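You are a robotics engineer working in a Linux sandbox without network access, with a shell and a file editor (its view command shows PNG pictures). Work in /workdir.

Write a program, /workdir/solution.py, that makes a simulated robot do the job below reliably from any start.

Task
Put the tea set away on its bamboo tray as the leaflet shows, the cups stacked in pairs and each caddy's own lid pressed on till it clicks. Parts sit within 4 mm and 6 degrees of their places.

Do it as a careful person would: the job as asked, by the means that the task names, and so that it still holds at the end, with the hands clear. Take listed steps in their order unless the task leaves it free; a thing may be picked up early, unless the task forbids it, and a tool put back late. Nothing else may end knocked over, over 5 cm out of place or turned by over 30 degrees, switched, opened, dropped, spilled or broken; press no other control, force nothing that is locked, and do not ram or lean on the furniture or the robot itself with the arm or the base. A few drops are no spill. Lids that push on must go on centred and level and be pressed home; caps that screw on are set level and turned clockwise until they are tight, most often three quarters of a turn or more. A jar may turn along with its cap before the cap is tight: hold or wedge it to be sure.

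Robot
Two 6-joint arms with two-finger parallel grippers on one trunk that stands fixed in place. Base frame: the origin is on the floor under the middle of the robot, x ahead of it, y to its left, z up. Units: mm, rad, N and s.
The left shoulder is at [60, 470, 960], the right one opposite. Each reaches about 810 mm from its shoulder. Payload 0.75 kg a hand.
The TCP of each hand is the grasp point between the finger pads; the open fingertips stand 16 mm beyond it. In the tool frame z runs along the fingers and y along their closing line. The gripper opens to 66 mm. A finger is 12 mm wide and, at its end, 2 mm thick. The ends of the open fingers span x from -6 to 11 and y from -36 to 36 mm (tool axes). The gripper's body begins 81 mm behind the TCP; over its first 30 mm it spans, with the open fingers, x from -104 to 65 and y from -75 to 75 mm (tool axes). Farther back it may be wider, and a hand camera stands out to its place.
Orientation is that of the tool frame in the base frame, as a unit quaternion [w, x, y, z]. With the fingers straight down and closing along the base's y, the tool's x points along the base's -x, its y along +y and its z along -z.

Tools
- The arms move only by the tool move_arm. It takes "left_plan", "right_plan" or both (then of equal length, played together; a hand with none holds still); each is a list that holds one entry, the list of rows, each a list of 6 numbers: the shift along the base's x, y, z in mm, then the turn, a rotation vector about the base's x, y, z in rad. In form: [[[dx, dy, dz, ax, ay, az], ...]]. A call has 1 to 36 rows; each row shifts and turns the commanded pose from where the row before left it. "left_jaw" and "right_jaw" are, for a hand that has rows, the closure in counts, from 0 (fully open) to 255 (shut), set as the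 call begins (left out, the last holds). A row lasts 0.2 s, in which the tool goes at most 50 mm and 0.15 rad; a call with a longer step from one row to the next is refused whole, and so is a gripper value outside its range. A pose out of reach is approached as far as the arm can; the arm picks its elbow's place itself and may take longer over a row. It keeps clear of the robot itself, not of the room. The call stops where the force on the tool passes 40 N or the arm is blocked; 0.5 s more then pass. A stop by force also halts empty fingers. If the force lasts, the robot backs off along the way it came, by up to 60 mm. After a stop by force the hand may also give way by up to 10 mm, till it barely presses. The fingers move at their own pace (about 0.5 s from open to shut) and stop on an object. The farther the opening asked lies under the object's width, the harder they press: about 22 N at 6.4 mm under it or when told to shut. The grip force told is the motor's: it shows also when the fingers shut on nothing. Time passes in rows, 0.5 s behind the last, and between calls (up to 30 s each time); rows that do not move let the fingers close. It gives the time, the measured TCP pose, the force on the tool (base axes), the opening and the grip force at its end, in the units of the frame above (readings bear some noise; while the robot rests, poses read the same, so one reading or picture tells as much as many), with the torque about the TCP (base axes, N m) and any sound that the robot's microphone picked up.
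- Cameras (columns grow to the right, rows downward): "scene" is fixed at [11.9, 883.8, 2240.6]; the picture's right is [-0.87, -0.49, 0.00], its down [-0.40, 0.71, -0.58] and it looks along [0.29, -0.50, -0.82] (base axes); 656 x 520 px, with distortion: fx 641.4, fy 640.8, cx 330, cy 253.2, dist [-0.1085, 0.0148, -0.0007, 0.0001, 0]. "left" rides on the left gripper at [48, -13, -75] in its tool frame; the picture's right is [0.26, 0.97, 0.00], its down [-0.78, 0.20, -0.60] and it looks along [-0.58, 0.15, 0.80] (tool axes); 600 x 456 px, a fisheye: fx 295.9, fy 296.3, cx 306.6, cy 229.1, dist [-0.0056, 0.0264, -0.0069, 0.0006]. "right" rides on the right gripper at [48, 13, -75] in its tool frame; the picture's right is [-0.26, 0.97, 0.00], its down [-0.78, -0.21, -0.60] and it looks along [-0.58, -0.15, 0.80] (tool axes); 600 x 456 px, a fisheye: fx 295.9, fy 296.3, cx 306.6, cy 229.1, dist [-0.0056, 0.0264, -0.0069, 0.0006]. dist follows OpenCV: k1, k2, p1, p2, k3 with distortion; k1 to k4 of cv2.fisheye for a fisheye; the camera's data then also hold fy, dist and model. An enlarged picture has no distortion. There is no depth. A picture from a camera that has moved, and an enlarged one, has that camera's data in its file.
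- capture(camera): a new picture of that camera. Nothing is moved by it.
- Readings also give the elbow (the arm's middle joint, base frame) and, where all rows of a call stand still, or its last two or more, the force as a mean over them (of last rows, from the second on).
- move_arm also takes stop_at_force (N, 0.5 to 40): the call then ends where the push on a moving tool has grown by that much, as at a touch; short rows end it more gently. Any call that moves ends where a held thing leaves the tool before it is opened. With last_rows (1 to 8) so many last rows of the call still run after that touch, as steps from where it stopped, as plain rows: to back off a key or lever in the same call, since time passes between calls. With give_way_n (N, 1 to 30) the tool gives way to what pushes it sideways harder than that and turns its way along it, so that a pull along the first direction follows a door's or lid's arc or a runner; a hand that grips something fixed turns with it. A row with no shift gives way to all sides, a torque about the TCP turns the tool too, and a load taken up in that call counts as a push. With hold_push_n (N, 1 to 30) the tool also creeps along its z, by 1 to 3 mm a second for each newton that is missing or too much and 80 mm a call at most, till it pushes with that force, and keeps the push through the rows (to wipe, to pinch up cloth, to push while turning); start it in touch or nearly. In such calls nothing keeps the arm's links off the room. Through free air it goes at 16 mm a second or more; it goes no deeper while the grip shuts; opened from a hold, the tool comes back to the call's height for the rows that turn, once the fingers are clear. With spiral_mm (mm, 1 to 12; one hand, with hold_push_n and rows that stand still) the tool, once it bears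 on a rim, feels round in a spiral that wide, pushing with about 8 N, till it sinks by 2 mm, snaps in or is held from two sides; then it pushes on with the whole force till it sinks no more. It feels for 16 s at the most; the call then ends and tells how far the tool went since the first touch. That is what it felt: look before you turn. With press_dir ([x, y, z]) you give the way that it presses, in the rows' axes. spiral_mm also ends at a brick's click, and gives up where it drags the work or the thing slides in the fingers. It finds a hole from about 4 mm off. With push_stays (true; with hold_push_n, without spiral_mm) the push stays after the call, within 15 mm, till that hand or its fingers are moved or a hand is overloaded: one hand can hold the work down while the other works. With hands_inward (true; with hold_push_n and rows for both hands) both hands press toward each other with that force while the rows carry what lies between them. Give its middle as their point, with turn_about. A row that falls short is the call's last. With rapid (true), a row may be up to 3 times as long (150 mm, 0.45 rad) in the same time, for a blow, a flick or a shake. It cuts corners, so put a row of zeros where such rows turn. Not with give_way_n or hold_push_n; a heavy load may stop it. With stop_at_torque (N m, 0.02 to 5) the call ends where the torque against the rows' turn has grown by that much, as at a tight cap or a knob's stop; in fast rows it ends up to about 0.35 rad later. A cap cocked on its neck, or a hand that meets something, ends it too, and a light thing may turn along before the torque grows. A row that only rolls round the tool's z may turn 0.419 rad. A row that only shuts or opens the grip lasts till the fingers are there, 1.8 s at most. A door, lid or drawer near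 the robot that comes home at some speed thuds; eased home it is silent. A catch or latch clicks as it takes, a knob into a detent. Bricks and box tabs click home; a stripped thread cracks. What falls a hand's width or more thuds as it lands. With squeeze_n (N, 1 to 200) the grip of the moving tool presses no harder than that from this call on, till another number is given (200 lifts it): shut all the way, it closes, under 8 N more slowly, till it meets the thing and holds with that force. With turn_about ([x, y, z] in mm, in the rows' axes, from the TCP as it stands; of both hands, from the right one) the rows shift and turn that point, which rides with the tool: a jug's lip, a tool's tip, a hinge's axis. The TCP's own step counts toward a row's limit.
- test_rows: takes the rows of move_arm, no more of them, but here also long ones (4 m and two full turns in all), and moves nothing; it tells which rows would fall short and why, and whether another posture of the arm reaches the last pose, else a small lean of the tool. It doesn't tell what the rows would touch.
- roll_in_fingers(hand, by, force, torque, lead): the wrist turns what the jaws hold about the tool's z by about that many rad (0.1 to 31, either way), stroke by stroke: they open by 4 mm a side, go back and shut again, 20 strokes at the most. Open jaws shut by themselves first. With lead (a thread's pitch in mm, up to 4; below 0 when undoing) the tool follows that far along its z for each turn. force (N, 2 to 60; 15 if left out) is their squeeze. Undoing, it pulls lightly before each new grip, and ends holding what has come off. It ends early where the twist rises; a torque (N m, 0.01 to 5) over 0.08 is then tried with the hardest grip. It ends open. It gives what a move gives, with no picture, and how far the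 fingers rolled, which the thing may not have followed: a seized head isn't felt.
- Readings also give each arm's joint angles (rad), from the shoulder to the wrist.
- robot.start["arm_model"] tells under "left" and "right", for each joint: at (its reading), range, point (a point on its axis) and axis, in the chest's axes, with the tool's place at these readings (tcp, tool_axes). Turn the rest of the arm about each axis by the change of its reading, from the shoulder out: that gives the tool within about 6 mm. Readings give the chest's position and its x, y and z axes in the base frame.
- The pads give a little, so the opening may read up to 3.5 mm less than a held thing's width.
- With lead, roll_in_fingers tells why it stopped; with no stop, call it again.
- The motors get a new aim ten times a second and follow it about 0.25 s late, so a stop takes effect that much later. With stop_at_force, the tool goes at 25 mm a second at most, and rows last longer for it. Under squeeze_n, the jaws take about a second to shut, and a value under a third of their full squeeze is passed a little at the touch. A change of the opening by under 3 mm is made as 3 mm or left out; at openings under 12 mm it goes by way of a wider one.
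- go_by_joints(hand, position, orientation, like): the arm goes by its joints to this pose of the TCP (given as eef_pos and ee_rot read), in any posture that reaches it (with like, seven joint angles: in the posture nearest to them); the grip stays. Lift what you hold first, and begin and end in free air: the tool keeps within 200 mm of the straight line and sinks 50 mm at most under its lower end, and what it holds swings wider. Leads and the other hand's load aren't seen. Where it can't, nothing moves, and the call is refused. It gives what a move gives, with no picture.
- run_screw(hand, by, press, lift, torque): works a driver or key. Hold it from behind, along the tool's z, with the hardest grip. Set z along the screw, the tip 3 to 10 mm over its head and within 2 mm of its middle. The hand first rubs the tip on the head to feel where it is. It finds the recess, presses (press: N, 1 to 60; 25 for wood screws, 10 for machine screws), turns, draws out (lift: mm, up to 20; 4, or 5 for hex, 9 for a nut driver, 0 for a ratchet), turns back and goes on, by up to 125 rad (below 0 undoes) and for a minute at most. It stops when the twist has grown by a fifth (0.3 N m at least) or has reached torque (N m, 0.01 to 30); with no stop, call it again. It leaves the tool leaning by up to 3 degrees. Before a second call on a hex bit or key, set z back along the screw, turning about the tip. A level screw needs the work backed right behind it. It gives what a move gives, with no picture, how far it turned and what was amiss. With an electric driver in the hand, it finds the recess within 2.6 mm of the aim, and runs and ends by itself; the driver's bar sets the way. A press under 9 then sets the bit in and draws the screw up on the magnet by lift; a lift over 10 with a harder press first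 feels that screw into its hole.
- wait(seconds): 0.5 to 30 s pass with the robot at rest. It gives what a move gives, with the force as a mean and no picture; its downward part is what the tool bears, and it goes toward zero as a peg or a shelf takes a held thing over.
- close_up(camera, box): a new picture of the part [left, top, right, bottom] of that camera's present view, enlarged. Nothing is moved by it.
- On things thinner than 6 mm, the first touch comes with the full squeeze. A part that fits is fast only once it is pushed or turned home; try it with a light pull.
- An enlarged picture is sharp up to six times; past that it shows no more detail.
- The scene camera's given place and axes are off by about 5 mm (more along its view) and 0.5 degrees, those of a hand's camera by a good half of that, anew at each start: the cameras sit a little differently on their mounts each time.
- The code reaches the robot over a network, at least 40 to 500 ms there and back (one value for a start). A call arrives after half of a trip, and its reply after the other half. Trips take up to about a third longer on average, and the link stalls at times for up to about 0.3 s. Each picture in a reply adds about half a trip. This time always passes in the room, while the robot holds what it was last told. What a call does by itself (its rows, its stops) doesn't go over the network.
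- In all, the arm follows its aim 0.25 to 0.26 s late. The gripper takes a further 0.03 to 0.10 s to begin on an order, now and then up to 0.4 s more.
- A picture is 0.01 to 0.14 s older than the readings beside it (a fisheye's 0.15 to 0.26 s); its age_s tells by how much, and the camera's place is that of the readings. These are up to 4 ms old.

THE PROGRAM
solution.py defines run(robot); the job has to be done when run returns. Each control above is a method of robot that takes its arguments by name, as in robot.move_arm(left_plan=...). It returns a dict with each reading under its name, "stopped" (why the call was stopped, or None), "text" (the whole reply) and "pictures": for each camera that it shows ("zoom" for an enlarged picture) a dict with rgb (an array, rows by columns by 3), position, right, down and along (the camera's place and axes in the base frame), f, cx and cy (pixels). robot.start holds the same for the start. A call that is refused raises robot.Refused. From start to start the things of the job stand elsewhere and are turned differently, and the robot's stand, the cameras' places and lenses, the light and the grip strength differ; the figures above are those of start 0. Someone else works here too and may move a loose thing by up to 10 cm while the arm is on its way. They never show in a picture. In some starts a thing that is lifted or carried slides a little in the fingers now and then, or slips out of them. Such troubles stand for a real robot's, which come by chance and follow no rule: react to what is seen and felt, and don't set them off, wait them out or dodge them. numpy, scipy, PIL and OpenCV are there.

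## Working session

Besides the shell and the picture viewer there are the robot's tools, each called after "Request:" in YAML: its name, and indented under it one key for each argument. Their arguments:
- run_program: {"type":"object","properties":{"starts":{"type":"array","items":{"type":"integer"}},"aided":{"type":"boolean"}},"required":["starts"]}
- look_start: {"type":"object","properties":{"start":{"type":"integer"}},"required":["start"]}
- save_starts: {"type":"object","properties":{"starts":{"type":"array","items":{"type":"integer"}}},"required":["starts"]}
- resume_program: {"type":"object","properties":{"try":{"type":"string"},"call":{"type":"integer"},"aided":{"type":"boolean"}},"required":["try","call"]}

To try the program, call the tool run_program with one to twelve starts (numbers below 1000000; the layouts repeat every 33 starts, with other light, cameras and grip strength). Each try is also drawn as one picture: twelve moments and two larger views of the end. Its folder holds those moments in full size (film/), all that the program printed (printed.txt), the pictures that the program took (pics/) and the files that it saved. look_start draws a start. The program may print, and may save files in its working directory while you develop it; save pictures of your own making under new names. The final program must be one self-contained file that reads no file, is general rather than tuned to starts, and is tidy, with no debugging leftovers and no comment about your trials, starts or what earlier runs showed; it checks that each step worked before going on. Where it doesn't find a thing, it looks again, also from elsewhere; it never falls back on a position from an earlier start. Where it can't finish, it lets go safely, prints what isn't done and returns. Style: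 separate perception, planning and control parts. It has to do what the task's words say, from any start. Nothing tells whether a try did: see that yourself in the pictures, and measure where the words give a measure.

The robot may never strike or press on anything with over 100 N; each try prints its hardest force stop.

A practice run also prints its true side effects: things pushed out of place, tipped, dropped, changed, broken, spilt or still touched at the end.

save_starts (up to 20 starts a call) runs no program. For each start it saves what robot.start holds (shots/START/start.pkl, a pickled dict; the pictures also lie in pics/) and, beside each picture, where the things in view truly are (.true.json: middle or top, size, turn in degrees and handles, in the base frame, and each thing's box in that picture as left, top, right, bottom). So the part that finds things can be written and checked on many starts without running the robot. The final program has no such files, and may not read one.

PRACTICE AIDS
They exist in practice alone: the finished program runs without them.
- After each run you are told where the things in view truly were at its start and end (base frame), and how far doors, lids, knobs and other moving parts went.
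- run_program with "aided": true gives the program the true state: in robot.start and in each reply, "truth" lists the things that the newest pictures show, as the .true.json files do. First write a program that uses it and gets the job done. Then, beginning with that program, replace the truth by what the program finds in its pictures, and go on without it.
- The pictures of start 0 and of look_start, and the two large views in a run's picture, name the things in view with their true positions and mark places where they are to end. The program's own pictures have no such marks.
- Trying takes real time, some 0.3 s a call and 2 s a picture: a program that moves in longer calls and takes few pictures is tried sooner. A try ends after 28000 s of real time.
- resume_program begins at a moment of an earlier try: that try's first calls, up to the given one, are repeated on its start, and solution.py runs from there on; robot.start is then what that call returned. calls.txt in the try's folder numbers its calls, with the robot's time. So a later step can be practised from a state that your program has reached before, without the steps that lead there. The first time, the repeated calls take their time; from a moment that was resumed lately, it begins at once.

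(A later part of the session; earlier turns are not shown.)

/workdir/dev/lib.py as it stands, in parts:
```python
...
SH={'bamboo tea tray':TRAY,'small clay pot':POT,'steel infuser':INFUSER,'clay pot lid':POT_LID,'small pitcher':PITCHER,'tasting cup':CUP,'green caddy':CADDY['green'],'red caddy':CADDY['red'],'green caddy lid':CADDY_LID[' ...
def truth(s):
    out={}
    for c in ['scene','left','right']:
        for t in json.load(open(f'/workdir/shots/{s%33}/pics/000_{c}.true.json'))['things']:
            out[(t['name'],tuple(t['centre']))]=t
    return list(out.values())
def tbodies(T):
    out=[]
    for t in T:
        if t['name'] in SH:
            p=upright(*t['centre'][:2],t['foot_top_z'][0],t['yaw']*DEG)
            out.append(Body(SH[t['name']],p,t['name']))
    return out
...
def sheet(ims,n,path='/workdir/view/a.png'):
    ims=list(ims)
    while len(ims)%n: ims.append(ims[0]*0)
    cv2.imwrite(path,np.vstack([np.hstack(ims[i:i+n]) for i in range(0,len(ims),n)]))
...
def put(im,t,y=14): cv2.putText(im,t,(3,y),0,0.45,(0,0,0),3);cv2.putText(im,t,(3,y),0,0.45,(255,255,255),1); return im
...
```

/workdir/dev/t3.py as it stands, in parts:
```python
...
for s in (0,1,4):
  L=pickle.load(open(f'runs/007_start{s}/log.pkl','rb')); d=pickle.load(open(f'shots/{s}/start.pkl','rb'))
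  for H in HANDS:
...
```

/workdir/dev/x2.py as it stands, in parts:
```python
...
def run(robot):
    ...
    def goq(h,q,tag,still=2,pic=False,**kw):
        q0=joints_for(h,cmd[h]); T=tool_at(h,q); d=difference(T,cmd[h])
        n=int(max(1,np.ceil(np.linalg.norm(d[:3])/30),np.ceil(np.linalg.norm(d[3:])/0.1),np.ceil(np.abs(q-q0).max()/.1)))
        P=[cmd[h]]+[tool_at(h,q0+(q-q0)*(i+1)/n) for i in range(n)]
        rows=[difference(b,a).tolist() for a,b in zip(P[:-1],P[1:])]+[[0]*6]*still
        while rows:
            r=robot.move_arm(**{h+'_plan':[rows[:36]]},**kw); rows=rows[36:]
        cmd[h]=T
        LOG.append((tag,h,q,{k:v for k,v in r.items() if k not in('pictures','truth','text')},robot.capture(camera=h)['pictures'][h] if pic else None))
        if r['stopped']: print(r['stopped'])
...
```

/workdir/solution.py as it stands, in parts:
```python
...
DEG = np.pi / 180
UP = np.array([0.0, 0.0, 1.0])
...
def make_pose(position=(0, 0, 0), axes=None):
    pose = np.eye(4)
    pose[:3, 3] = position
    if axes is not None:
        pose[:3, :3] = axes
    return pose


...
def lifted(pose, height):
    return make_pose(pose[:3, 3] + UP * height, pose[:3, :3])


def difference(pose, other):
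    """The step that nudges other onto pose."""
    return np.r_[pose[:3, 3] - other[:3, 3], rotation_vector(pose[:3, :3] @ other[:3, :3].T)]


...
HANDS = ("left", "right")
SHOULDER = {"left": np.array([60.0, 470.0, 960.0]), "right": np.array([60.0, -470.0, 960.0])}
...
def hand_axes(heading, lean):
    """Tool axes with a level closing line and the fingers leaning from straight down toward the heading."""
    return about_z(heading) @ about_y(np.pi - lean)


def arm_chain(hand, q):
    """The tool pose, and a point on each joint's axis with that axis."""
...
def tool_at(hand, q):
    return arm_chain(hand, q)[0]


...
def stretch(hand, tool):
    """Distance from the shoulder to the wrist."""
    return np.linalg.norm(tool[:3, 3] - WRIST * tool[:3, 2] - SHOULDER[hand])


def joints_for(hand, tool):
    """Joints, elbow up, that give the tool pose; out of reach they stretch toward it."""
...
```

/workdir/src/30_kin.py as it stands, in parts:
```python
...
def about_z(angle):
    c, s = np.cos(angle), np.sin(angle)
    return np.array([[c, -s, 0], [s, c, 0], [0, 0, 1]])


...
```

```bash
cd /workdir && cat > dev/x3.py <<'E'
import pickle
LOG=[]
def pose_in(r,h):
    q=r[h+'_ee_rot']; return make_pose(r[h+'_eef_pos'],Rotation.from_quat([*q[1:],q[0]]).as_matrix())
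def droop(hand,q):
    tool,points,axes=arm_chain(hand,q)
    lever=lambda j,c: np.cross(c-points[j],-UP)@axes[j]/1000
    hand_c=points[3]+100*tool[:3,2]+22*tool[:3,0]
    return np.array([0,.060*lever(1,points[2])+.018*lever(1,points[3]),.0034*lever(2,points[3])+.017*lever(2,hand_c),.012*lever(3,hand_c),.077*lever(4,hand_c),0])
BAND=np.array([2,14,5,3,3,3])*1e-3
class A:
    def __init__(s,robot,h):
        s.robot,s.h=robot,h; s.q=joints_for(h,pose_in(robot.start,h)); s.cmd=s.q-droop(h,s.q)
    def send(s,cmds,tag,still=0):
        P=[tool_at(s.h,c) for c in [s.cmd,*cmds]]
        rows=[difference(b,a).tolist() for a,b in zip(P[:-1],P[1:])]+[[0]*6]*still
        while rows:
            r=s.robot.move_arm(**{s.h+'_plan':[rows[:36]]}); rows=rows[36:]
        if r['stopped']: print(r['stopped'])
        s.cmd=cmds[-1]; s.q=joints_for(s.h,pose_in(r,s.h))
        LOG.append((tag,s.h,s.cmd,s.q,s.want,r[s.h+'_wrist_force'],r['time']))
    def go(s,q,tag,speed=30,still=0):
        s.want=q
        d=difference(tool_at(s.h,q),tool_at(s.h,s.q))
        n=int(max(1,np.ceil(np.linalg.norm(d[:3])/speed),np.ceil(np.abs(q-s.q).max()/.09)))
        slack=s.cmd-s.q+droop(s.h,s.q); e=q-s.q
        new=np.where(np.abs(e)>.0015,np.sign(e)*np.maximum(BAND,np.minimum(slack*np.sign(e),2*BAND)),slack)
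        if n>2: new=np.where(np.abs(e)>.0015,np.sign(e)*BAND,slack)
        cm=[]
        for i in range(n):
            k=(i+1)/n; qi=s.q+e*k
            cm.append(qi-droop(s.h,qi)+slack+(new-slack)*min(1,2*k))
        s.send(cm,tag,still)
def run(robot):
    arms={h:A(robot,h) for h in HANDS}
    rs=np.random.default_rng(1)
    park=lambda h: np.array([(-1 if h=='left' else 1)*1.2,-0.7,2.2,0,1.6,0])
    for h in HANDS:
        o='left' if h=='right' else 'right'
        arms[o].go(park(o),'park'); a=arms[h]
        sg=1 if h=='left' else -1
        k=0
        while k<7:
            p=np.array([rs.uniform(380,570),sg*rs.uniform(-40,200),870])
            v=p-SHOULDER[h]; lean=rs.uniform(0,38)*DEG
            hd=np.arctan2(v[1],v[0])+rs.uniform(-1,1)*35*DEG
            T=make_pose(p,hand_axes(hd,lean))
            if not 540<stretch(h,lifted(T,40))<598: continue
            k+=1
            a.go(joints_for(h,lifted(T,50)),'over')
            a.go(joints_for(h,lifted(T,10)),'down',speed=10)
            for i in range(3): a.go(joints_for(h,lifted(T,8-2*i)),'settle')
            for i in range(3): a.go(joints_for(h,lifted(T,4)),'settle')
            a.want=a.q; a.send([a.cmd],'zero',still=4)
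            for i in range(4):
                q0=a.q; q1=joints_for(h,lifted(tool_at(h,q0),-5)); a.want=q1; a.send([a.cmd+q1-q0],'open')
    pickle.dump(LOG,open('log.pkl','wb'))
E
cat src/*.py dev/x3.py > solution.py
```

```text
(no output)
```

Request:
run_program:
  starts: [1]

```text
start 1: the program ran to its end; ended at 248 s after 184 calls; force stops 0; side effects: none; picture: runs/009_start1/film.png
truly, at the start (base frame, mm): bamboo tea tray middle [493.0, -55.0, 753.0], turned -90.0 degrees; small clay pot middle [564.0, 199.0, 765.0], turned -28.0 degrees; steel infuser middle [433.0, 174.0, 759.0], turned -12.0 degrees; clay pot lid middle [546.0, 293.0, 753.0], turned 9.0 degrees; small pitcher middle [337.0, 130.0, 771.0], turned -76.0 degrees; tasting cup middle [329.0, 260.0, 756.0], turned 90.0 degrees; tasting cup middle [359.0, -152.0, 756.0], turned -11.0 degrees; tasting cup middle [621.0, -76.0, 756.0], turned 154.0 degrees; tasting cup middle [323.0, 46.0, 756.0], turned 115.0 degrees; green caddy middle [329.0, -284.0, 771.0], turned 147.0 degrees; red caddy middle [542.0, -297.0, 771.0], turned -26.0 degrees; green caddy lid middle [444.0, -253.0, 748.0], turned 77.0 degrees; red caddy lid middle [665.0, -368.0, 748.0], turned -12.0 degrees; battery candle middle [388.0, 365.0, 775.0], turned -90.0 degrees; candle cup middle [373.0, 435.0, 757.0], turned -90.0 degrees
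truly, at the end (base frame, mm): bamboo tea tray middle [493.0, -55.0, 753.0], turned -90.0 degrees; small clay pot middle [564.0, 199.0, 765.0], turned -28.0 degrees; steel infuser middle [433.0, 174.0, 759.0], turned -12.0 degrees; clay pot lid middle [546.0, 293.0, 753.0], turned 9.0 degrees; small pitcher middle [337.0, 130.0, 771.0], turned -76.0 degrees; tasting cup middle [329.0, 260.0, 756.0], turned 90.0 degrees; tasting cup middle [359.0, -152.0, 756.0], turned -11.0 degrees; tasting cup middle [621.0, -76.0, 756.0], turned 154.0 degrees; tasting cup middle [323.0, 46.0, 756.0], turned 115.0 degrees; green caddy middle [329.0, -284.0, 771.0], turned 147.0 degrees; red caddy middle [542.0, -297.0, 771.0], turned -26.0 degrees; green caddy lid middle [444.0, -253.0, 748.0], turned 77.0 degrees; red caddy lid middle [665.0, -368.0, 748.0], turned -12.0 degrees; battery candle middle [388.0, 365.0, 775.0], turned -90.0 degrees; gourd finial middle [308.0, 475.0, 759.0], turned -90.0 degrees; leaflet middle [765.0, -98.0, 873.0], turned -90.0 degrees
```

```bash
cd /workdir && cat > dev/t8.py <<'E'
exec(open('/workdir/dev/lib.py').read()); exec(open('/workdir/dev/x3.py').read())
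L=pickle.load(open(sorted(glob.glob('runs/*/log.pkl'))[-1],'rb'))
for tag,h,cmd,q,want,F,t in L[:int(sys.argv[1])]:
    T,W=tool_at(h,q),tool_at(h,want); d=difference(T,W); R=about_z(q[0])
    print('%-6s'%tag,'slack',((cmd-q+droop(h,q))*1000).round().astype(int),'err',((q-want)*1000).round().astype(int),(d[:3]@R).round(1),(d[3:]@R*1000).round())
E
python3 dev/t8.py 70
```

```text
park   slack [ -1 -12   2   1   4  -6] err [ 3 -2  3 -4 -1  3] [-0.5 -0.4 -0.8] [-4.  1. -1.]
over   slack [ 4 11 -3 -7 -5 15] err [ -2   3  -2  10   2 -12] [ 0.1  0.1 -1. ] [4. 2. 7.]
down   slack [  3   8  17 -12  -4   9] err [ -1   6 -12   9   2  -6] [2.  0.9 0.4] [ 6. -4.  3.]
settle slack [  3 -18  13  -8  -2  11] err [-1  4 -3  2 -2 -5] [ 0.6 -0.2 -1.2] [-1. -1.  3.]
settle slack [  4 -18  14  -5  -5   7] err [ 0  1 -4 -1  2 -1] [ 0.6 -0.3  1. ] [-2. -2.  1.]
settle slack [  4 -17  17  -5 -10  11] err [ 0 -2 -7  0  5 -4] [0.8 0.1 3.3] [-1. -4.  3.]
settle slack [ 2 10 10  0 -1  4] err [ 1  4  0 -5 -5  2] [ 0.5  0.1 -2.1] [-4. -1.  1.]
settle slack [  2 -19  23   2 -16  -2] err [  0   5 -13   1  19  -1] [-0.7  0.3 -0.3] [ 1. 11.  1.]
settle slack [  1 -24  11   2  -2  -3] err [ 1  5 -1  0 -4  1] [ 0.6  0.4 -2.2] [ 0. -1. -0.]
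zero   slack [  1 -23  12   2  -3  -3] err [ 0 -1  0  0  1  0] [-0.1  0.1  0.7] [ 0. -0.  0.]
open   slack [  1 -15  14   2  -4  -2] err [ 0 -8 -2  0  1 -1] [1.1 0.  6.1] [-0. -9.  1.]
open   slack [ 1 -9  7 -1  1 -2] err [ 0 -5  6  2 -5  0] [-0.2  0.3  1.6] [ 2. -4. -0.]
open   slack [ 1 -5 16  3 -4 -5] err [ 0 -4 -8 -4  4  3] [ 1.6 -0.4  5.7] [-2. -8. -2.]
open   slack [ 1  0 22  3 -8 -6] err [ 0 -5 -6  0  4  1] [1.1 0.4 5.2] [ 1. -7. -1.]
over   slack [  2 -23   3  -9  16   8] err [  0   9   2   6 -13  -5] [ 1.5  1.3 -5.7] [ 4. -1.  5.]
down   slack [ 0  9 12 -5 -1  6] err [ 2  5 -7  2 -2 -3] [ 1.7  1.6 -0.6] [ 1. -3.  5.]
settle slack [  1 -16   7  -4   0   8] err [-3  2  3 -1 -3 -2] [-0.5 -1.7 -2. ] [-1.  2. -0.]
settle slack [  3 -16   8  -1  -4   3] err [-1  0 -1 -4  1  3] [ 0.1 -1.3  0.2] [-2. -0. -3.]
settle slack [ 3  8  8 -2 -1  6] err [ 0  6 -1  5 -3 -9] [ 0.2  0.6 -3.2] [2. 3. 7.]
settle slack [  5 -21  10  -9  -1  10] err [-1  7 -2  6  4 -4] [-0.9  0.2 -3.7] [4. 9. 1.]
settle slack [  5 -22  11 -10  -7  11] err [-1  2 -1  4  4 -5] [-0.6  0.2 -1. ] [2. 5. 3.]
settle slack [  6 -17   0  -7   3   6] err [ 0 -5 11  1 -9  0] [-0.7  0.2 -0.2] [ 2. -3.  0.]
zero   slack [  5 -15  -3  -7   6   5] err [ 0 -2  3  0 -3  1] [-0.1  0.3  0.3] [ 0. -2.  0.]
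open   slack [  5 -10   5  -9  -1   8] err [ 0 -6 -8  2  7 -3] [1.3 0.2 5.8] [ 0. -6.  1.]
open   slack [ 4 -4  8 -7  1  6] err [ 1 -6 -3 -2 -2  2] [1.5 0.4 4.7] [ -1. -10.  -0.]
open   slack [ 5  2  7 -8  0  5] err [-1 -6  1  1  1  1] [ 0.  -0.2  2.9] [ 1. -4. -1.]
open   slack [ 5  8 11 -9 -2  6] err [ 0 -6 -5  1  2 -1] [1.3 0.1 5. ] [ 1. -8. -0.]
over   slack [ -1  17 -15  -1   9   5] err [-1 -3 10  4 -6 -8] [-0.9 -0.1 -1.2] [1. 0. 6.]
down   slack [  0   5  23  -4 -15   4] err [ -1   9 -18   7  11  -7] [1.4 0.9 0. ] [5. 2. 6.]
settle slack [  0 -19  11   0  -1   3] err [ 0  5 -1 -4 -5  1] [ 0.7 -1.1 -2.5] [-4. -1. -1.]
settle slack [  1 -23  11   6  -3  -4] err [-1  4 -1 -3  2  1] [-0.4 -1.  -2.2] [-3.  5. -1.]
settle slack [  2 -22   7   2  -1   0] err [-1 -1  3  4 -3 -4] [-0.1  0.2 -0.1] [ 3. -1.  2.]
settle slack [  3 -21   4  -3  -4   4] err [-1 -1 -9  0  7 -1] [ 1.  -0.7  3.4] [-1. -3.  1.]
settle slack [  4 -18   6  -2   0   6] err [-1 -3 -1 -1 -5 -1] [ 1.4 -0.7  2.5] [-2. -9.  0.]
settle slack [ 4 14  4  1  5  6] err [ 0  0  2 -2 -2 -1] [-0.2 -0.3 -0.7] [-3.  0.  1.]
zero   slack [ 3 13  2  2  6  5] err [ 1  1  2 -1 -1  1] [-0.3  0.2 -1. ] [-1.  2. -0.]
open   slack [ 4 15  4  2 -1  6] err [-1 -2 -2  1  7  0] [-0.6 -0.2  1.5] [1. 3. 0.]
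open   slack [ 4 14  6  2 -1  4] err [ 0  1 -1  0  0  2] [ 0.2 -0.1 -0.2] [ 0.  0. -2.]
open   slack [ 3 16  4  4  0  0] err [ 0 -1  1 -2 -1  3] [-0.  -0.1  0.4] [-1. -1. -2.]
open   slack [ 4 17  0  3  0  1] err [ 0 -1  4  1  0 -1] [-0.9 -0.  -0.5] [1. 3. 0.]
over   slack [  8 -24  -1  -2  -4   9] err [-10  10  -4   5   6  -6] [-0.4 -5.3 -4.9] [ 2. 11. -4.]
down   slack [  4   9  15   4 -11  -4] err [ -2   5 -10  -1   8   1] [ 0.5 -1.1 -0.4] [-0.  4. -1.]
settle slack [  6 -18  12  -1  -8   6] err [-2  4 -2  5  2 -9] [-0.2 -0.4 -2. ] [1. 3. 6.]
settle slack [  2 -19   5   1   3   0] err [ 2  1  5 -4 -9  6] [ 0.4  0.2 -1.6] [-2. -3. -4.]
settle slack [ -1 -17  -6  -1   3  -1] err [-1 -2  1  4  0 -2] [-0.1 -0.2  1. ] [ 3. -1. -0.]
settle slack [ 0 12 -3 -2  1  2] err [ 0  2 -3 -1  2  1] [ 0.3 -0.5 -0.5] [-1.  1. -1.]
settle slack [  1 -17  10  -3  -5   6] err [-1  3 -5  1  2 -4] [ 0.7 -0.6 -0.1] [-0. -1.  3.]
settle slack [  3 -20  13  -1  -5   1] err [-2  3 -3 -2  0  5] [ 0.3 -1.3 -0.9] [ 0.  1. -5.]
zero   slack [  3 -18  11   1  -4   0] err [ 0 -2  2 -2 -1  1] [-0.1 -0.3  0.5] [-2. -1. -0.]
open   slack [  3 -12  18   2 -17  -2] err [ 0 -6 -8 -1 13  2] [ 0.  -0.1  5.4] [0. 0. 0.]
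open   slack [  3  -8  25   3 -17  -4] err [ 0 -4 -6 -1  0  2] [1.9 0.2 4.8] [  0. -10.  -1.]
open   slack [  3  -1  23   4 -14  -5] err [ 0 -7  1 -1 -3  1] [ 0.9 -0.3  4.1] [-1. -9. -1.]
open   slack [  2   4  19   6 -13  -7] err [ 1 -5  4 -2  0  2] [-0.5 -0.   1.6] [-2. -1. -0.]
over   slack [ -3 -18   9   0   4   2] err [ 5  4 -4 -3 -1  1] [ 0.9  2.1 -0.9] [-3. -1.  4.]
down   slack [-4 16  2  4 -2  1] err [ 2 -2  3 -1 -1  1] [-0.4  0.8  0.3] [-1. -0.  1.]
settle slack [-3 16  0  5 -1  0] err [-1  0  2 -1 -2  1] [-0.1 -0.6 -0.7] [-1. -0. -1.]
settle slack [-2 10  3  5 -7  0] err [-1  6 -2 -1  4  1] [-0.7 -0.6 -2.7] [-1.  8. -1.]
settle slack [  0 -18   4  -1  -1   2] err [-2  4  1  6 -5 -2] [ 0.6  0.1 -2.4] [ 6. -1. -2.]
settle slack [  3 -22   5  -1   1   2] err [-1  4 -1 -2  2  1] [-0.6 -1.  -2. ] [-2.  6. -1.]
settle slack [  5 -19   4   1  -3   3] err [-2 -3  2  2  0  0] [-0.1 -0.5  1.1] [ 2. -2. -2.]
settle slack [ 4 14 -4 -2 -3  3] err [ 0  0 -1 -1  0  0] [ 0.1 -0.1  0. ] [-1. -0.  1.]
zero   slack [ 4 13 -4 -2 -2  3] err [ 0  1 -1  0  0  0] [ 0.1 -0.  -0.3] [ 0. -0. -0.]
open   slack [ 5 12  4 -4 -6  6] err [-1  1 -8  1  3 -3] [ 1.4 -0.1  2. ] [ 1. -4.  2.]
open   slack [ 4 12 10 -3 -6  5] err [ 1  1 -6 -1  1  1] [1.4 0.1 1.4] [-1. -4. -0.]
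open   slack [ 4 10 11 -2 -8  5] err [ 0  2 -2 -1  2  1] [-0.1  0.1 -0.6] [-1.  2. -0.]
open   slack [ 4  9 13 -3 -5  5] err [ 0  1 -2  1 -3 -1] [1.  0.1 0.3] [ 1. -4.  0.]
over   slack [-1 17 -9 -9  4  3] err [-1 -3  4  6 -1  0] [-0.4  0.5  0.1] [ 6. -0. -0.]
down   slack [-1 13 11 -7 -6  5] err [ 0  1 -6  4  3 -2] [0.7 0.8 1.2] [ 3. -2.  1.]
settle slack [-2 14  6 -9 -1  4] err [ 1 -1  4  3 -5  1] [ 0.2  1.1 -0.7] [ 3. -2.  1.]
settle slack [-2 16  1 -9  5  5] err [ 0 -2  5  3 -6 -1] [ 0.1  0.4 -0.6] [ 3. -2.  1.]
```

```bash
cd /workdir
cat dev/t4.py dev/t5.py; python3 - <<'E'
exec(open('/workdir/dev/lib.py').read())
ims=[]
for s in (0,2,5,9,13,17,21,25,30):
    d=pickle.load(open(f'shots/{s}/start.pkl','rb'))
    ims.append(put(d['pictures']['left' if s%2 else 'right']['rgb'][:,:,::-1].copy(),str(s)))
sheet(ims,3)
E
```

```text
exec(open('/workdir/dev/lib.py').read())
R={}
for s in (0,1,4):
  L=pickle.load(open(f'runs/007_start{s}/log.pkl','rb'))
  B=TB(truth(s)); R[s]=[]
  for it in range(2):
    acc={id(b):[np.linalg.inv(spread((.4,.4,.05),(1e-4,1e-4,.006))),np.zeros(6)] for b in B}
    out=[]; last={}
    for tag,h,q,r,p in L:
        if p is None: continue
        pic=Picture(p); told=pic.pose; tool=tool_pose(r,h)
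        if it: 
            pic.pose=R[s][len(out)]['cam']
        elif h in last: pic.pose=told@last[h]
        cov=spread((.4,.4,.05),(1e-4,1e-4,.006)) if not it else spread((.15,.15,.05),(1e-4,1e-4,.002))
        items=[(b,Fit(b.pose,cov)) for b in B]
        F=finger_bodies(pic.pose@inverse(told)@tool,66)
        cam=fit_camera(pic,spread(5,2.5*DEG) if not it else spread(2,.5*DEG),items,F)
        if cam.support>.6 and cam.count>200: last[h]=inverse(told)@cam.pose
        if cam.support>.6:
          for b,f in items:
            W=np.linalg.inv(f.covariance); W0=np.linalg.inv(cov)
            acc[id(b)][0]+=W-W0; acc[id(b)][1]+=W@difference(f.pose,b.pose)
        out.append(dict(tag=tag,h=h,tool=tool,told=told,cam=cam.pose,cov=cam.covariance,sup=cam.support,n=cam.count,cmd=q,r=r))
    R[s]=out
    for b in B:
        st=np.linalg.solve(*acc[id(b)]); b.pose=nudged(b.pose,st)
  print(s,np.array([o['sup'] for o in out]))
  R[s,'B']=[(b.name,b.pose) for b in B]
pickle.dump(R,open('dev/cal007.pkl','wb'))
exec(open('/workdir/dev/lib.py').read())
from scipy.optimize import least_squares
R=pickle.load(open('dev/cal007.pkl','rb'))
def torques(h,q):
    T,P,A=arm_chain(h,q)
    m=[(0.8,(P[1]+P[2])/2+(P[2]-P[1])*.2,2),(0.32+.41,P[2]*.45+P[3]*.55,3),(0.75,T[:3,3]-110*T[:3,2]-15*T[:3,0],6)]
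    return np.array([sum(A[j]@np.cross(c-P[j],[0,0,-9.81*k])/1000 for k,c,last in m if j<last) for j in range(6)])
G={'off':(6,.05),'mt':(3,3),'mr':(3,.006),'sag':(6,.02),'base':(3,5),'btilt':(3,.01),'len':(2,3),'gain':(6,.01),'f':(1,.01)}
for model in (['off','mt','mr'],['off','mt','mr','base'],['off','mt','mr','base','btilt'],['off','mt','mr','len'],['off','mt','mr','gain'],['off','mt','mr','base','btilt','len','sag','gain']):
 print(model)
 for s in (0,1,4):
  for H in HANDS:
    D=[o for o in R[s] if o['h']==H and o['sup']>.6 and o['n']>150]
    Q=[joints_for(H,o['tool']) for o in D]; TQ=[torques(H,q) for q in Q]
    def un(x):
        P={k:np.zeros(n) for k,(n,_) in G.items()}; i=0
        for k in model: n,sg=G[k]; P[k]=x[i:i+n]*sg; i+=n
        return P
    def res(x,w=True):
        out=[]; P=un(x)
        for o,q,tq in zip(D,Q,TQ):
            dq=P['off']+P['sag']*tq+P['gain']*q
            T,pts,ax=arm_chain(H,q+dq)
            T[:3,3]+=unit(pts[2]-pts[1])*P['len'][0]+ax[3]*P['len'][1]
            T=make_pose(SHOULDER[H]+P['base'],rotation(P['btilt']))@make_pose(-SHOULDER[H])@T
            c=T@inverse(tool_at(H,q))@o['told']@make_pose(P['mt'],rotation(P['mr']))
            e=difference(c,o['cam'])
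            out.append(np.linalg.solve(np.linalg.cholesky(o['cov']+spread(.3,.0015)),e) if w else e)
        return np.concatenate(out)
    o=least_squares(lambda x:np.r_[res(x),x],np.zeros(sum(G[k][0] for k in model)),loss='soft_l1',max_nfev=15)
    x=o.x; e=res(x,False).reshape(-1,6); P=un(x)
    print(' ',s,H,'rms',e[:,:3].std(0),e[:,3:].std(0)/DEG,*[f'{k}{P[k]*(1000 if G[k][1]<1 else 1)}' for k in model if k not in('off','mr')])
```

View /workdir/view/a.png

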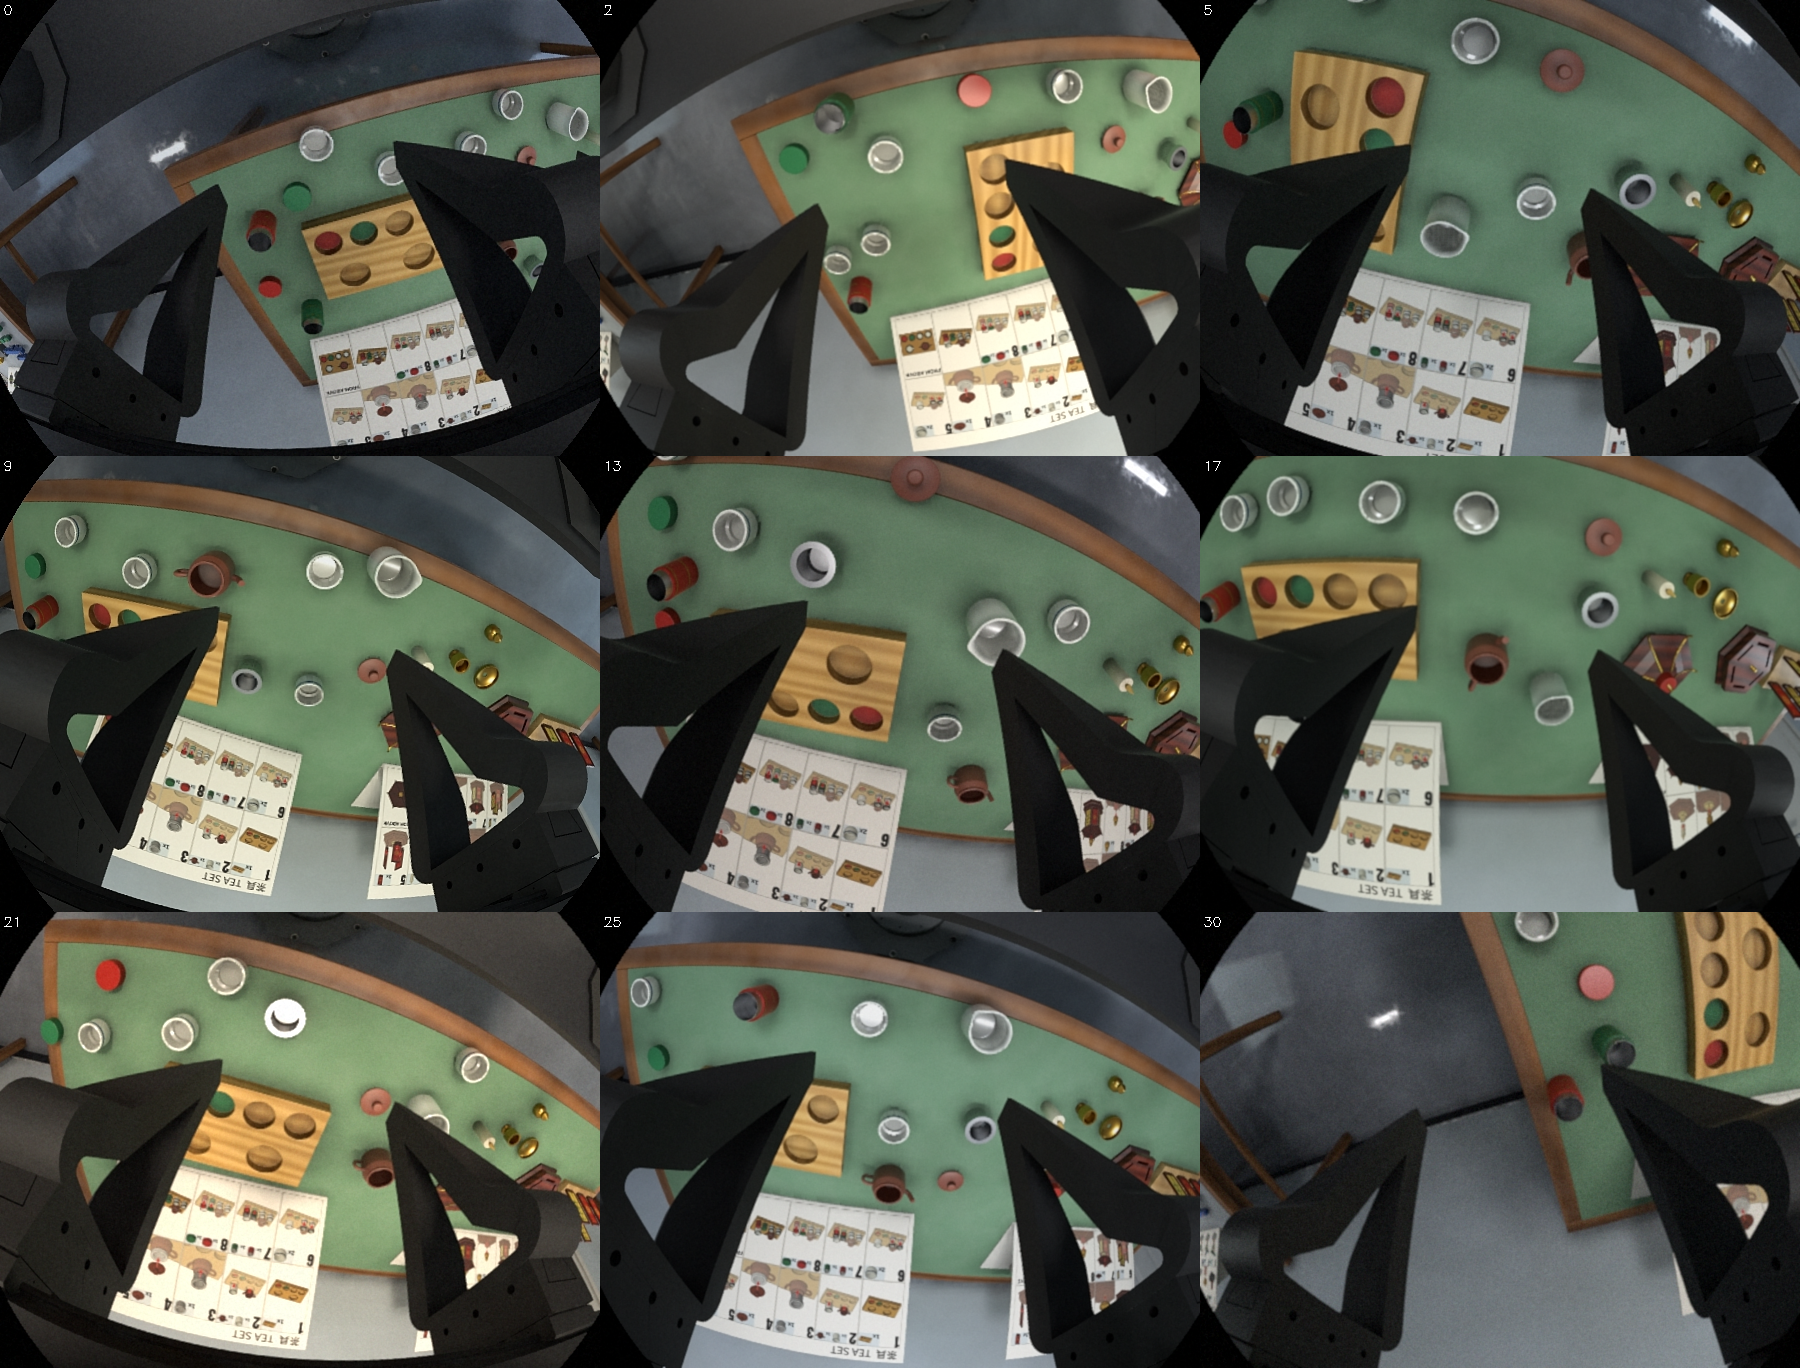

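```bash
cd /workdir && python3 - <<'E'
exec(open('/workdir/dev/lib.py').read())
names={}
for s in range(33):
    for t in truth(s):
        if t['name'] not in SH: names.setdefault(t['name'],[]).append((s,t))
for n,v in names.items():
    c=np.array([t['centre'] for _,t in v]); print(n,len(v),c.min(0),c.max(0),v[0][1]['size'],v[0][1]['foot_top_z'],sorted(set(round(t['yaw']) for _,t in v)))
print([ (s,t['centre'][:2]) for s,t in names['leaflet']])
ims=[]
for s in range(33):
    im=np.full((330,260*1,3),255,'uint8'); im=np.full((240,390,3),255,'uint8')
    P=lambda x,y:(int((720-y)*.31),int((960-x)*.31))
    for t in truth(s):
        x,y=t['centre'][:2]; sx,sy=t['size'][:2]; a=t['yaw']*DEG
        if t['name'] in SH and t['name']!='bamboo tea tray':
            col={'small clay pot':(40,60,140),'small pitcher':(200,0,200),'tasting cup':(200,100,0)}.get(t['name'],(0,150,0) if 'green' in t['name'] else (0,0,255) if 'red' in t['name'] else (90,90,90))
            cv2.circle(im,P(x,y),int(SH[t['name']].radius*.31),col,1 if 'lid' in t['name'] else -1)
        else:
            pts=np.array([P(x+u*sx/2*np.cos(a)-v*sy/2*np.sin(a),y+u*sx/2*np.sin(a)+v*sy/2*np.cos(a)) for u,v in((1,1),(1,-1),(-1,-1),(-1,1))])
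            cv2.polylines(im,[pts],True,(0,140,200) if 'tray' in t['name'] else (0,0,0),1)
    for y in(470,-470): cv2.circle(im,P(60,y),int(598*.31),(200,200,200),1); cv2.circle(im,P(60,y),int(735*.31),(200,200,255),1)
    ims.append(put(im,str(s)))
sheet(ims,5)
E
```

```text
battery candle 29 [388. 315. 775.] [438. 615. 775.] [22.0, 22.0, 70.0] [740.0, 810.0] [-90]
candle cup 17 [373. 385. 757.] [423. 585. 757.] [30.0, 30.0, 34.0] [740.0, 774.0] [-90]
gourd finial 6 [308. 425. 759.] [358. 575. 759.] [27.0, 27.0, 38.0] [740.0, 778.0] [-90]
leaflet 4 [734. -90. 873.] [788.  11. 873.] [420.0, 193.0, 265.0] [740.0, 1005.0] [-98, -96, -92, -89]
lantern roof 3 [528. 490. 772.] [528. 590. 772.] [152.0, 132.0, 64.0] [740.0, 804.0] [-80]
[(12, [778.0, -76.0]), (18, [788.0, -90.0]), (21, [734.0, 11.0]), (31, [767.0, -42.0])]
```

View /workdir/view/a.png

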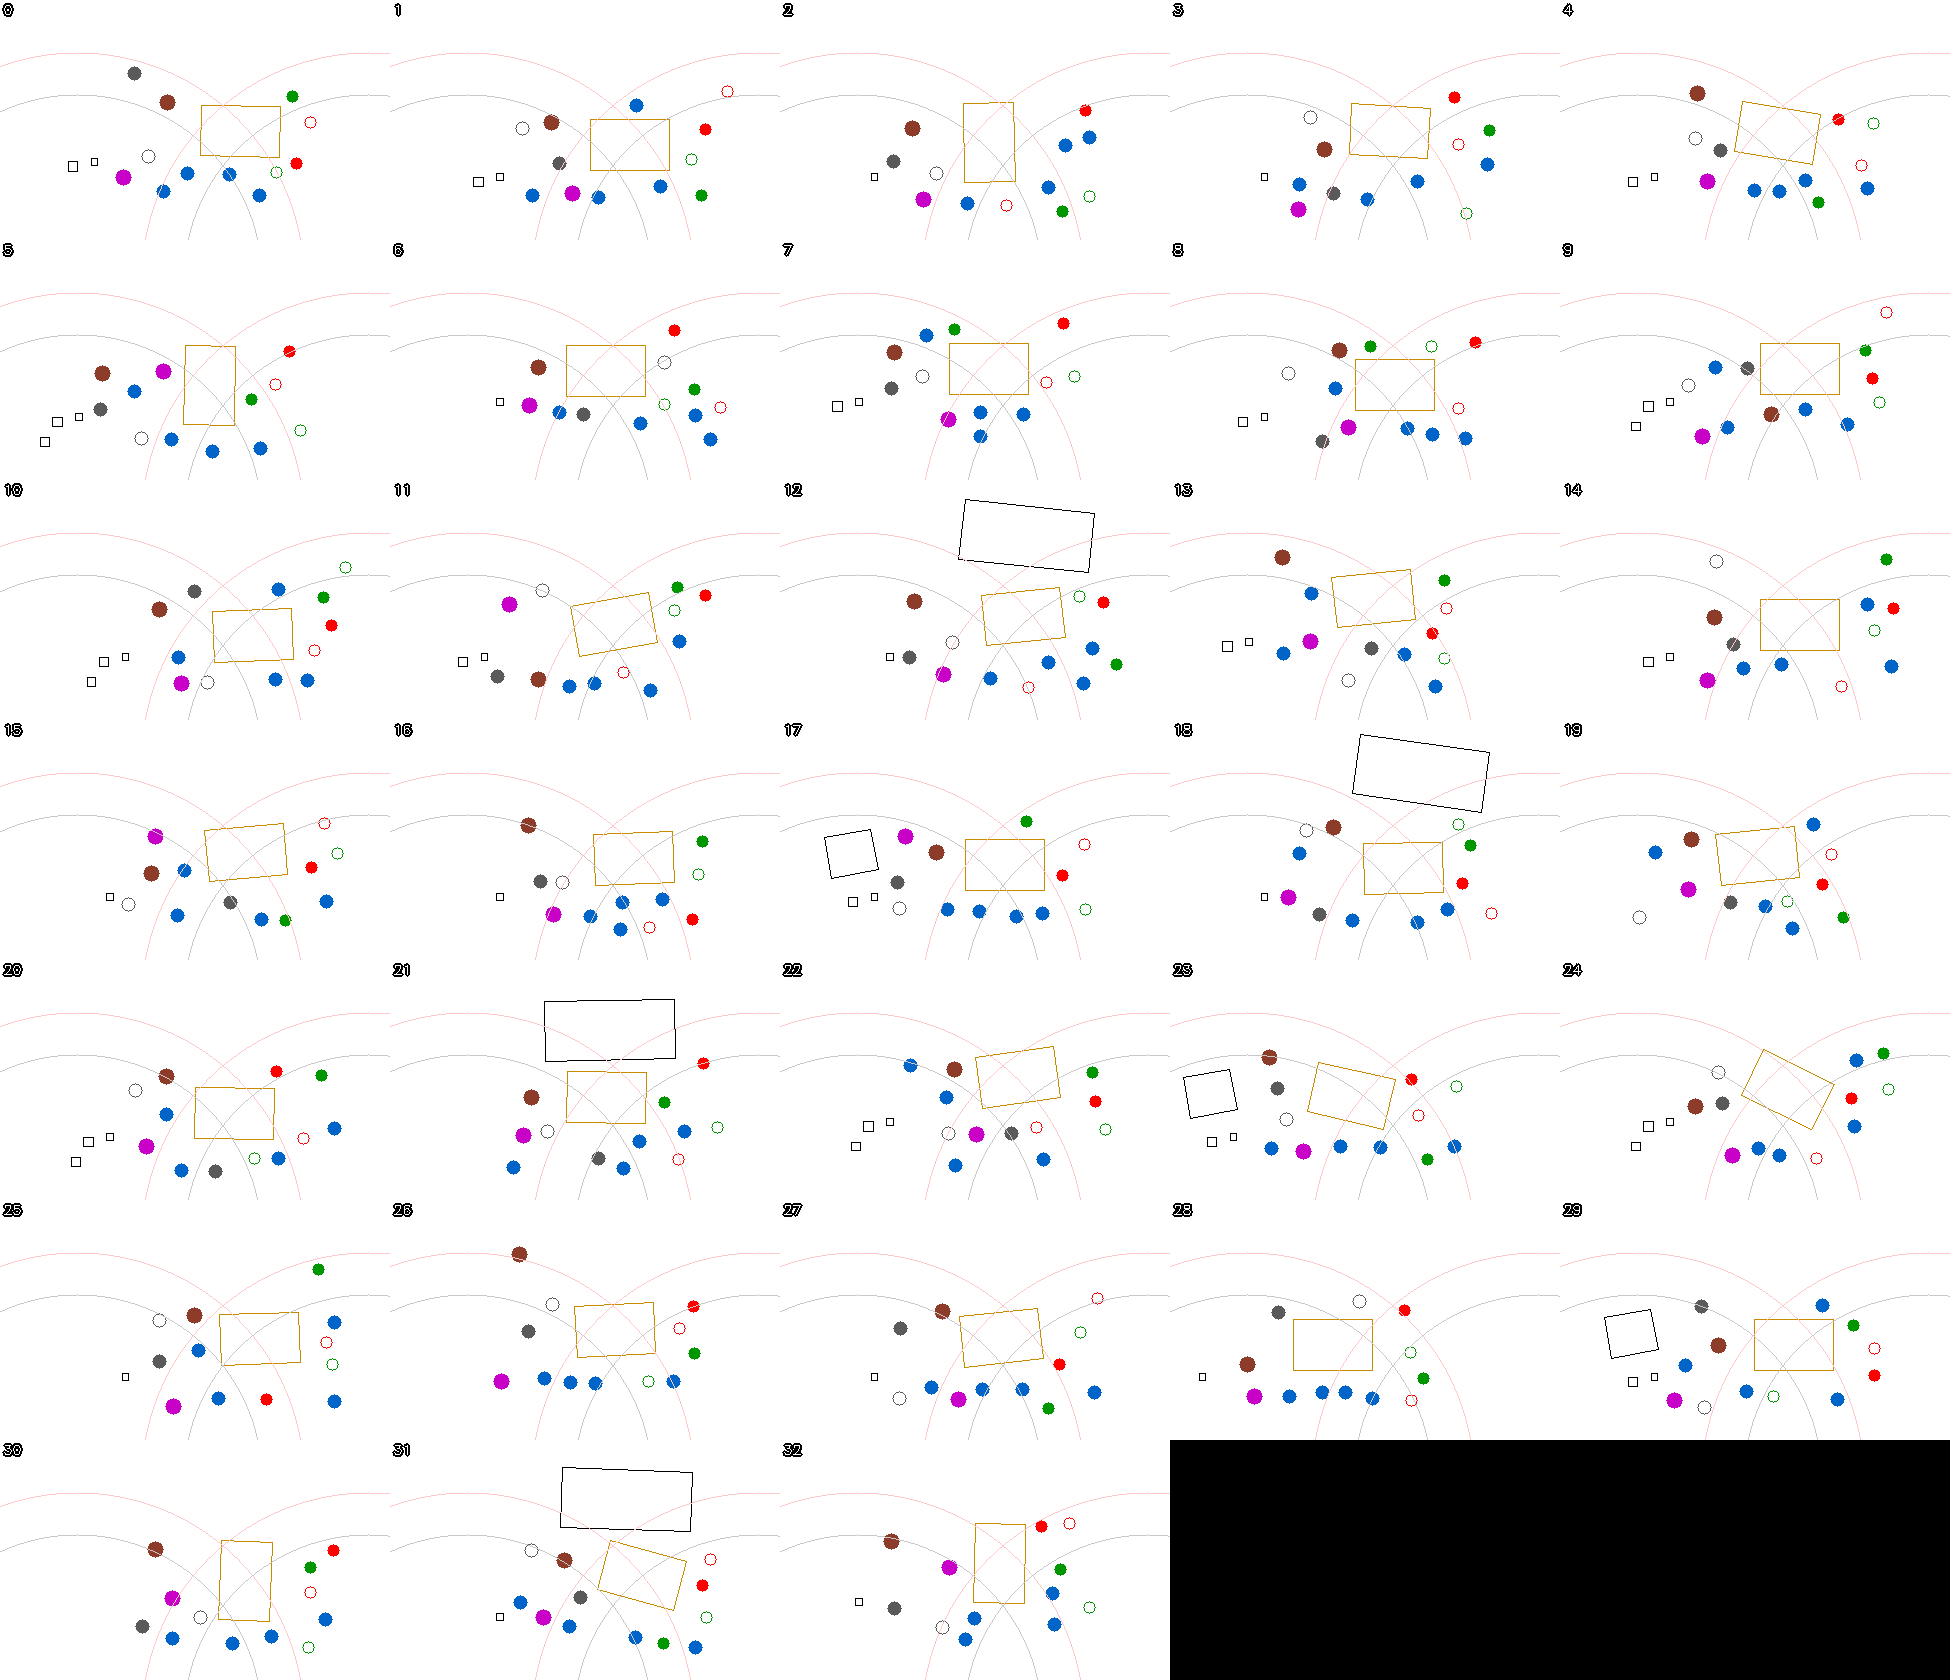

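```bash
cd /workdir && python3 - <<'E'
exec(open('/workdir/dev/lib.py').read())
def cloth(rgb):
    c=cv2.GaussianBlur(rgb,(0,0),1.5)[::4,::4].reshape(-1,3).astype(float)+1
    m=(c[:,1]>1.15*c[:,0])&(c[:,1]>1.1*c[:,2])&(c[:,1]>40)
    return np.median(c[m],0) if m.sum()>50 else np.zeros(3),m.mean()
for s in (0,4):
    L=pickle.load(open(f'runs/007_start{s}/log.pkl','rb'))
    for H in HANDS: print(s,H,[tuple(cloth(p['rgb'])[0].astype(int).tolist()) for t,h,q,r,p in L if p is not None and h==H][:12])
A=[]
for s in range(33):
    d=pickle.load(open(f'shots/{s}/start.pkl','rb'))
    for H in HANDS:
        c,m=cloth(d['pictures'][H]['rgb']); A.append([*c,c[0]/c[1],c[2]/c[1],m,d['pictures'][H]['f']])
A=np.array(A); print(A.min(0),A.mean(0),A.max(0))
E
```

```text
0 left [(123, 154, 121), (104, 131, 103), (102, 128, 100), (99, 125, 98), (116, 145, 114), (117, 146, 115), (125, 156, 123), (117, 146, 114), (91, 114, 89), (117, 146, 115), (96, 120, 94), (110, 137, 108)]
0 right [(73, 97, 78), (92, 117, 94), (79, 102, 82), (89, 116, 93), (93, 119, 97), (73, 94, 75), (75, 97, 79), (70, 90, 73), (81, 105, 84), (85, 110, 88), (91, 116, 94), (82, 107, 86)]
4 left [(99, 120, 88), (92, 113, 83), (92, 112, 82), (103, 126, 92), (96, 117, 86), (91, 111, 81), (99, 121, 89), (93, 114, 84), (97, 118, 87), (85, 104, 76), (94, 114, 83), (96, 117, 86)]
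4 right [(89, 107, 78), (96, 115, 84), (85, 103, 74), (106, 128, 93), (82, 100, 72), (81, 98, 71), (93, 112, 82), (87, 105, 76), (84, 102, 74), (90, 110, 80), (87, 104, 76), (94, 114, 83)]
[ 50.    63.    35.     0.7    0.56   0.01 295.9 ] [ 98.76 125.33  97.48   0.79   0.78   0.25 295.9 ] [133.   166.   126.     0.84   0.85   0.36 295.9 ]
```

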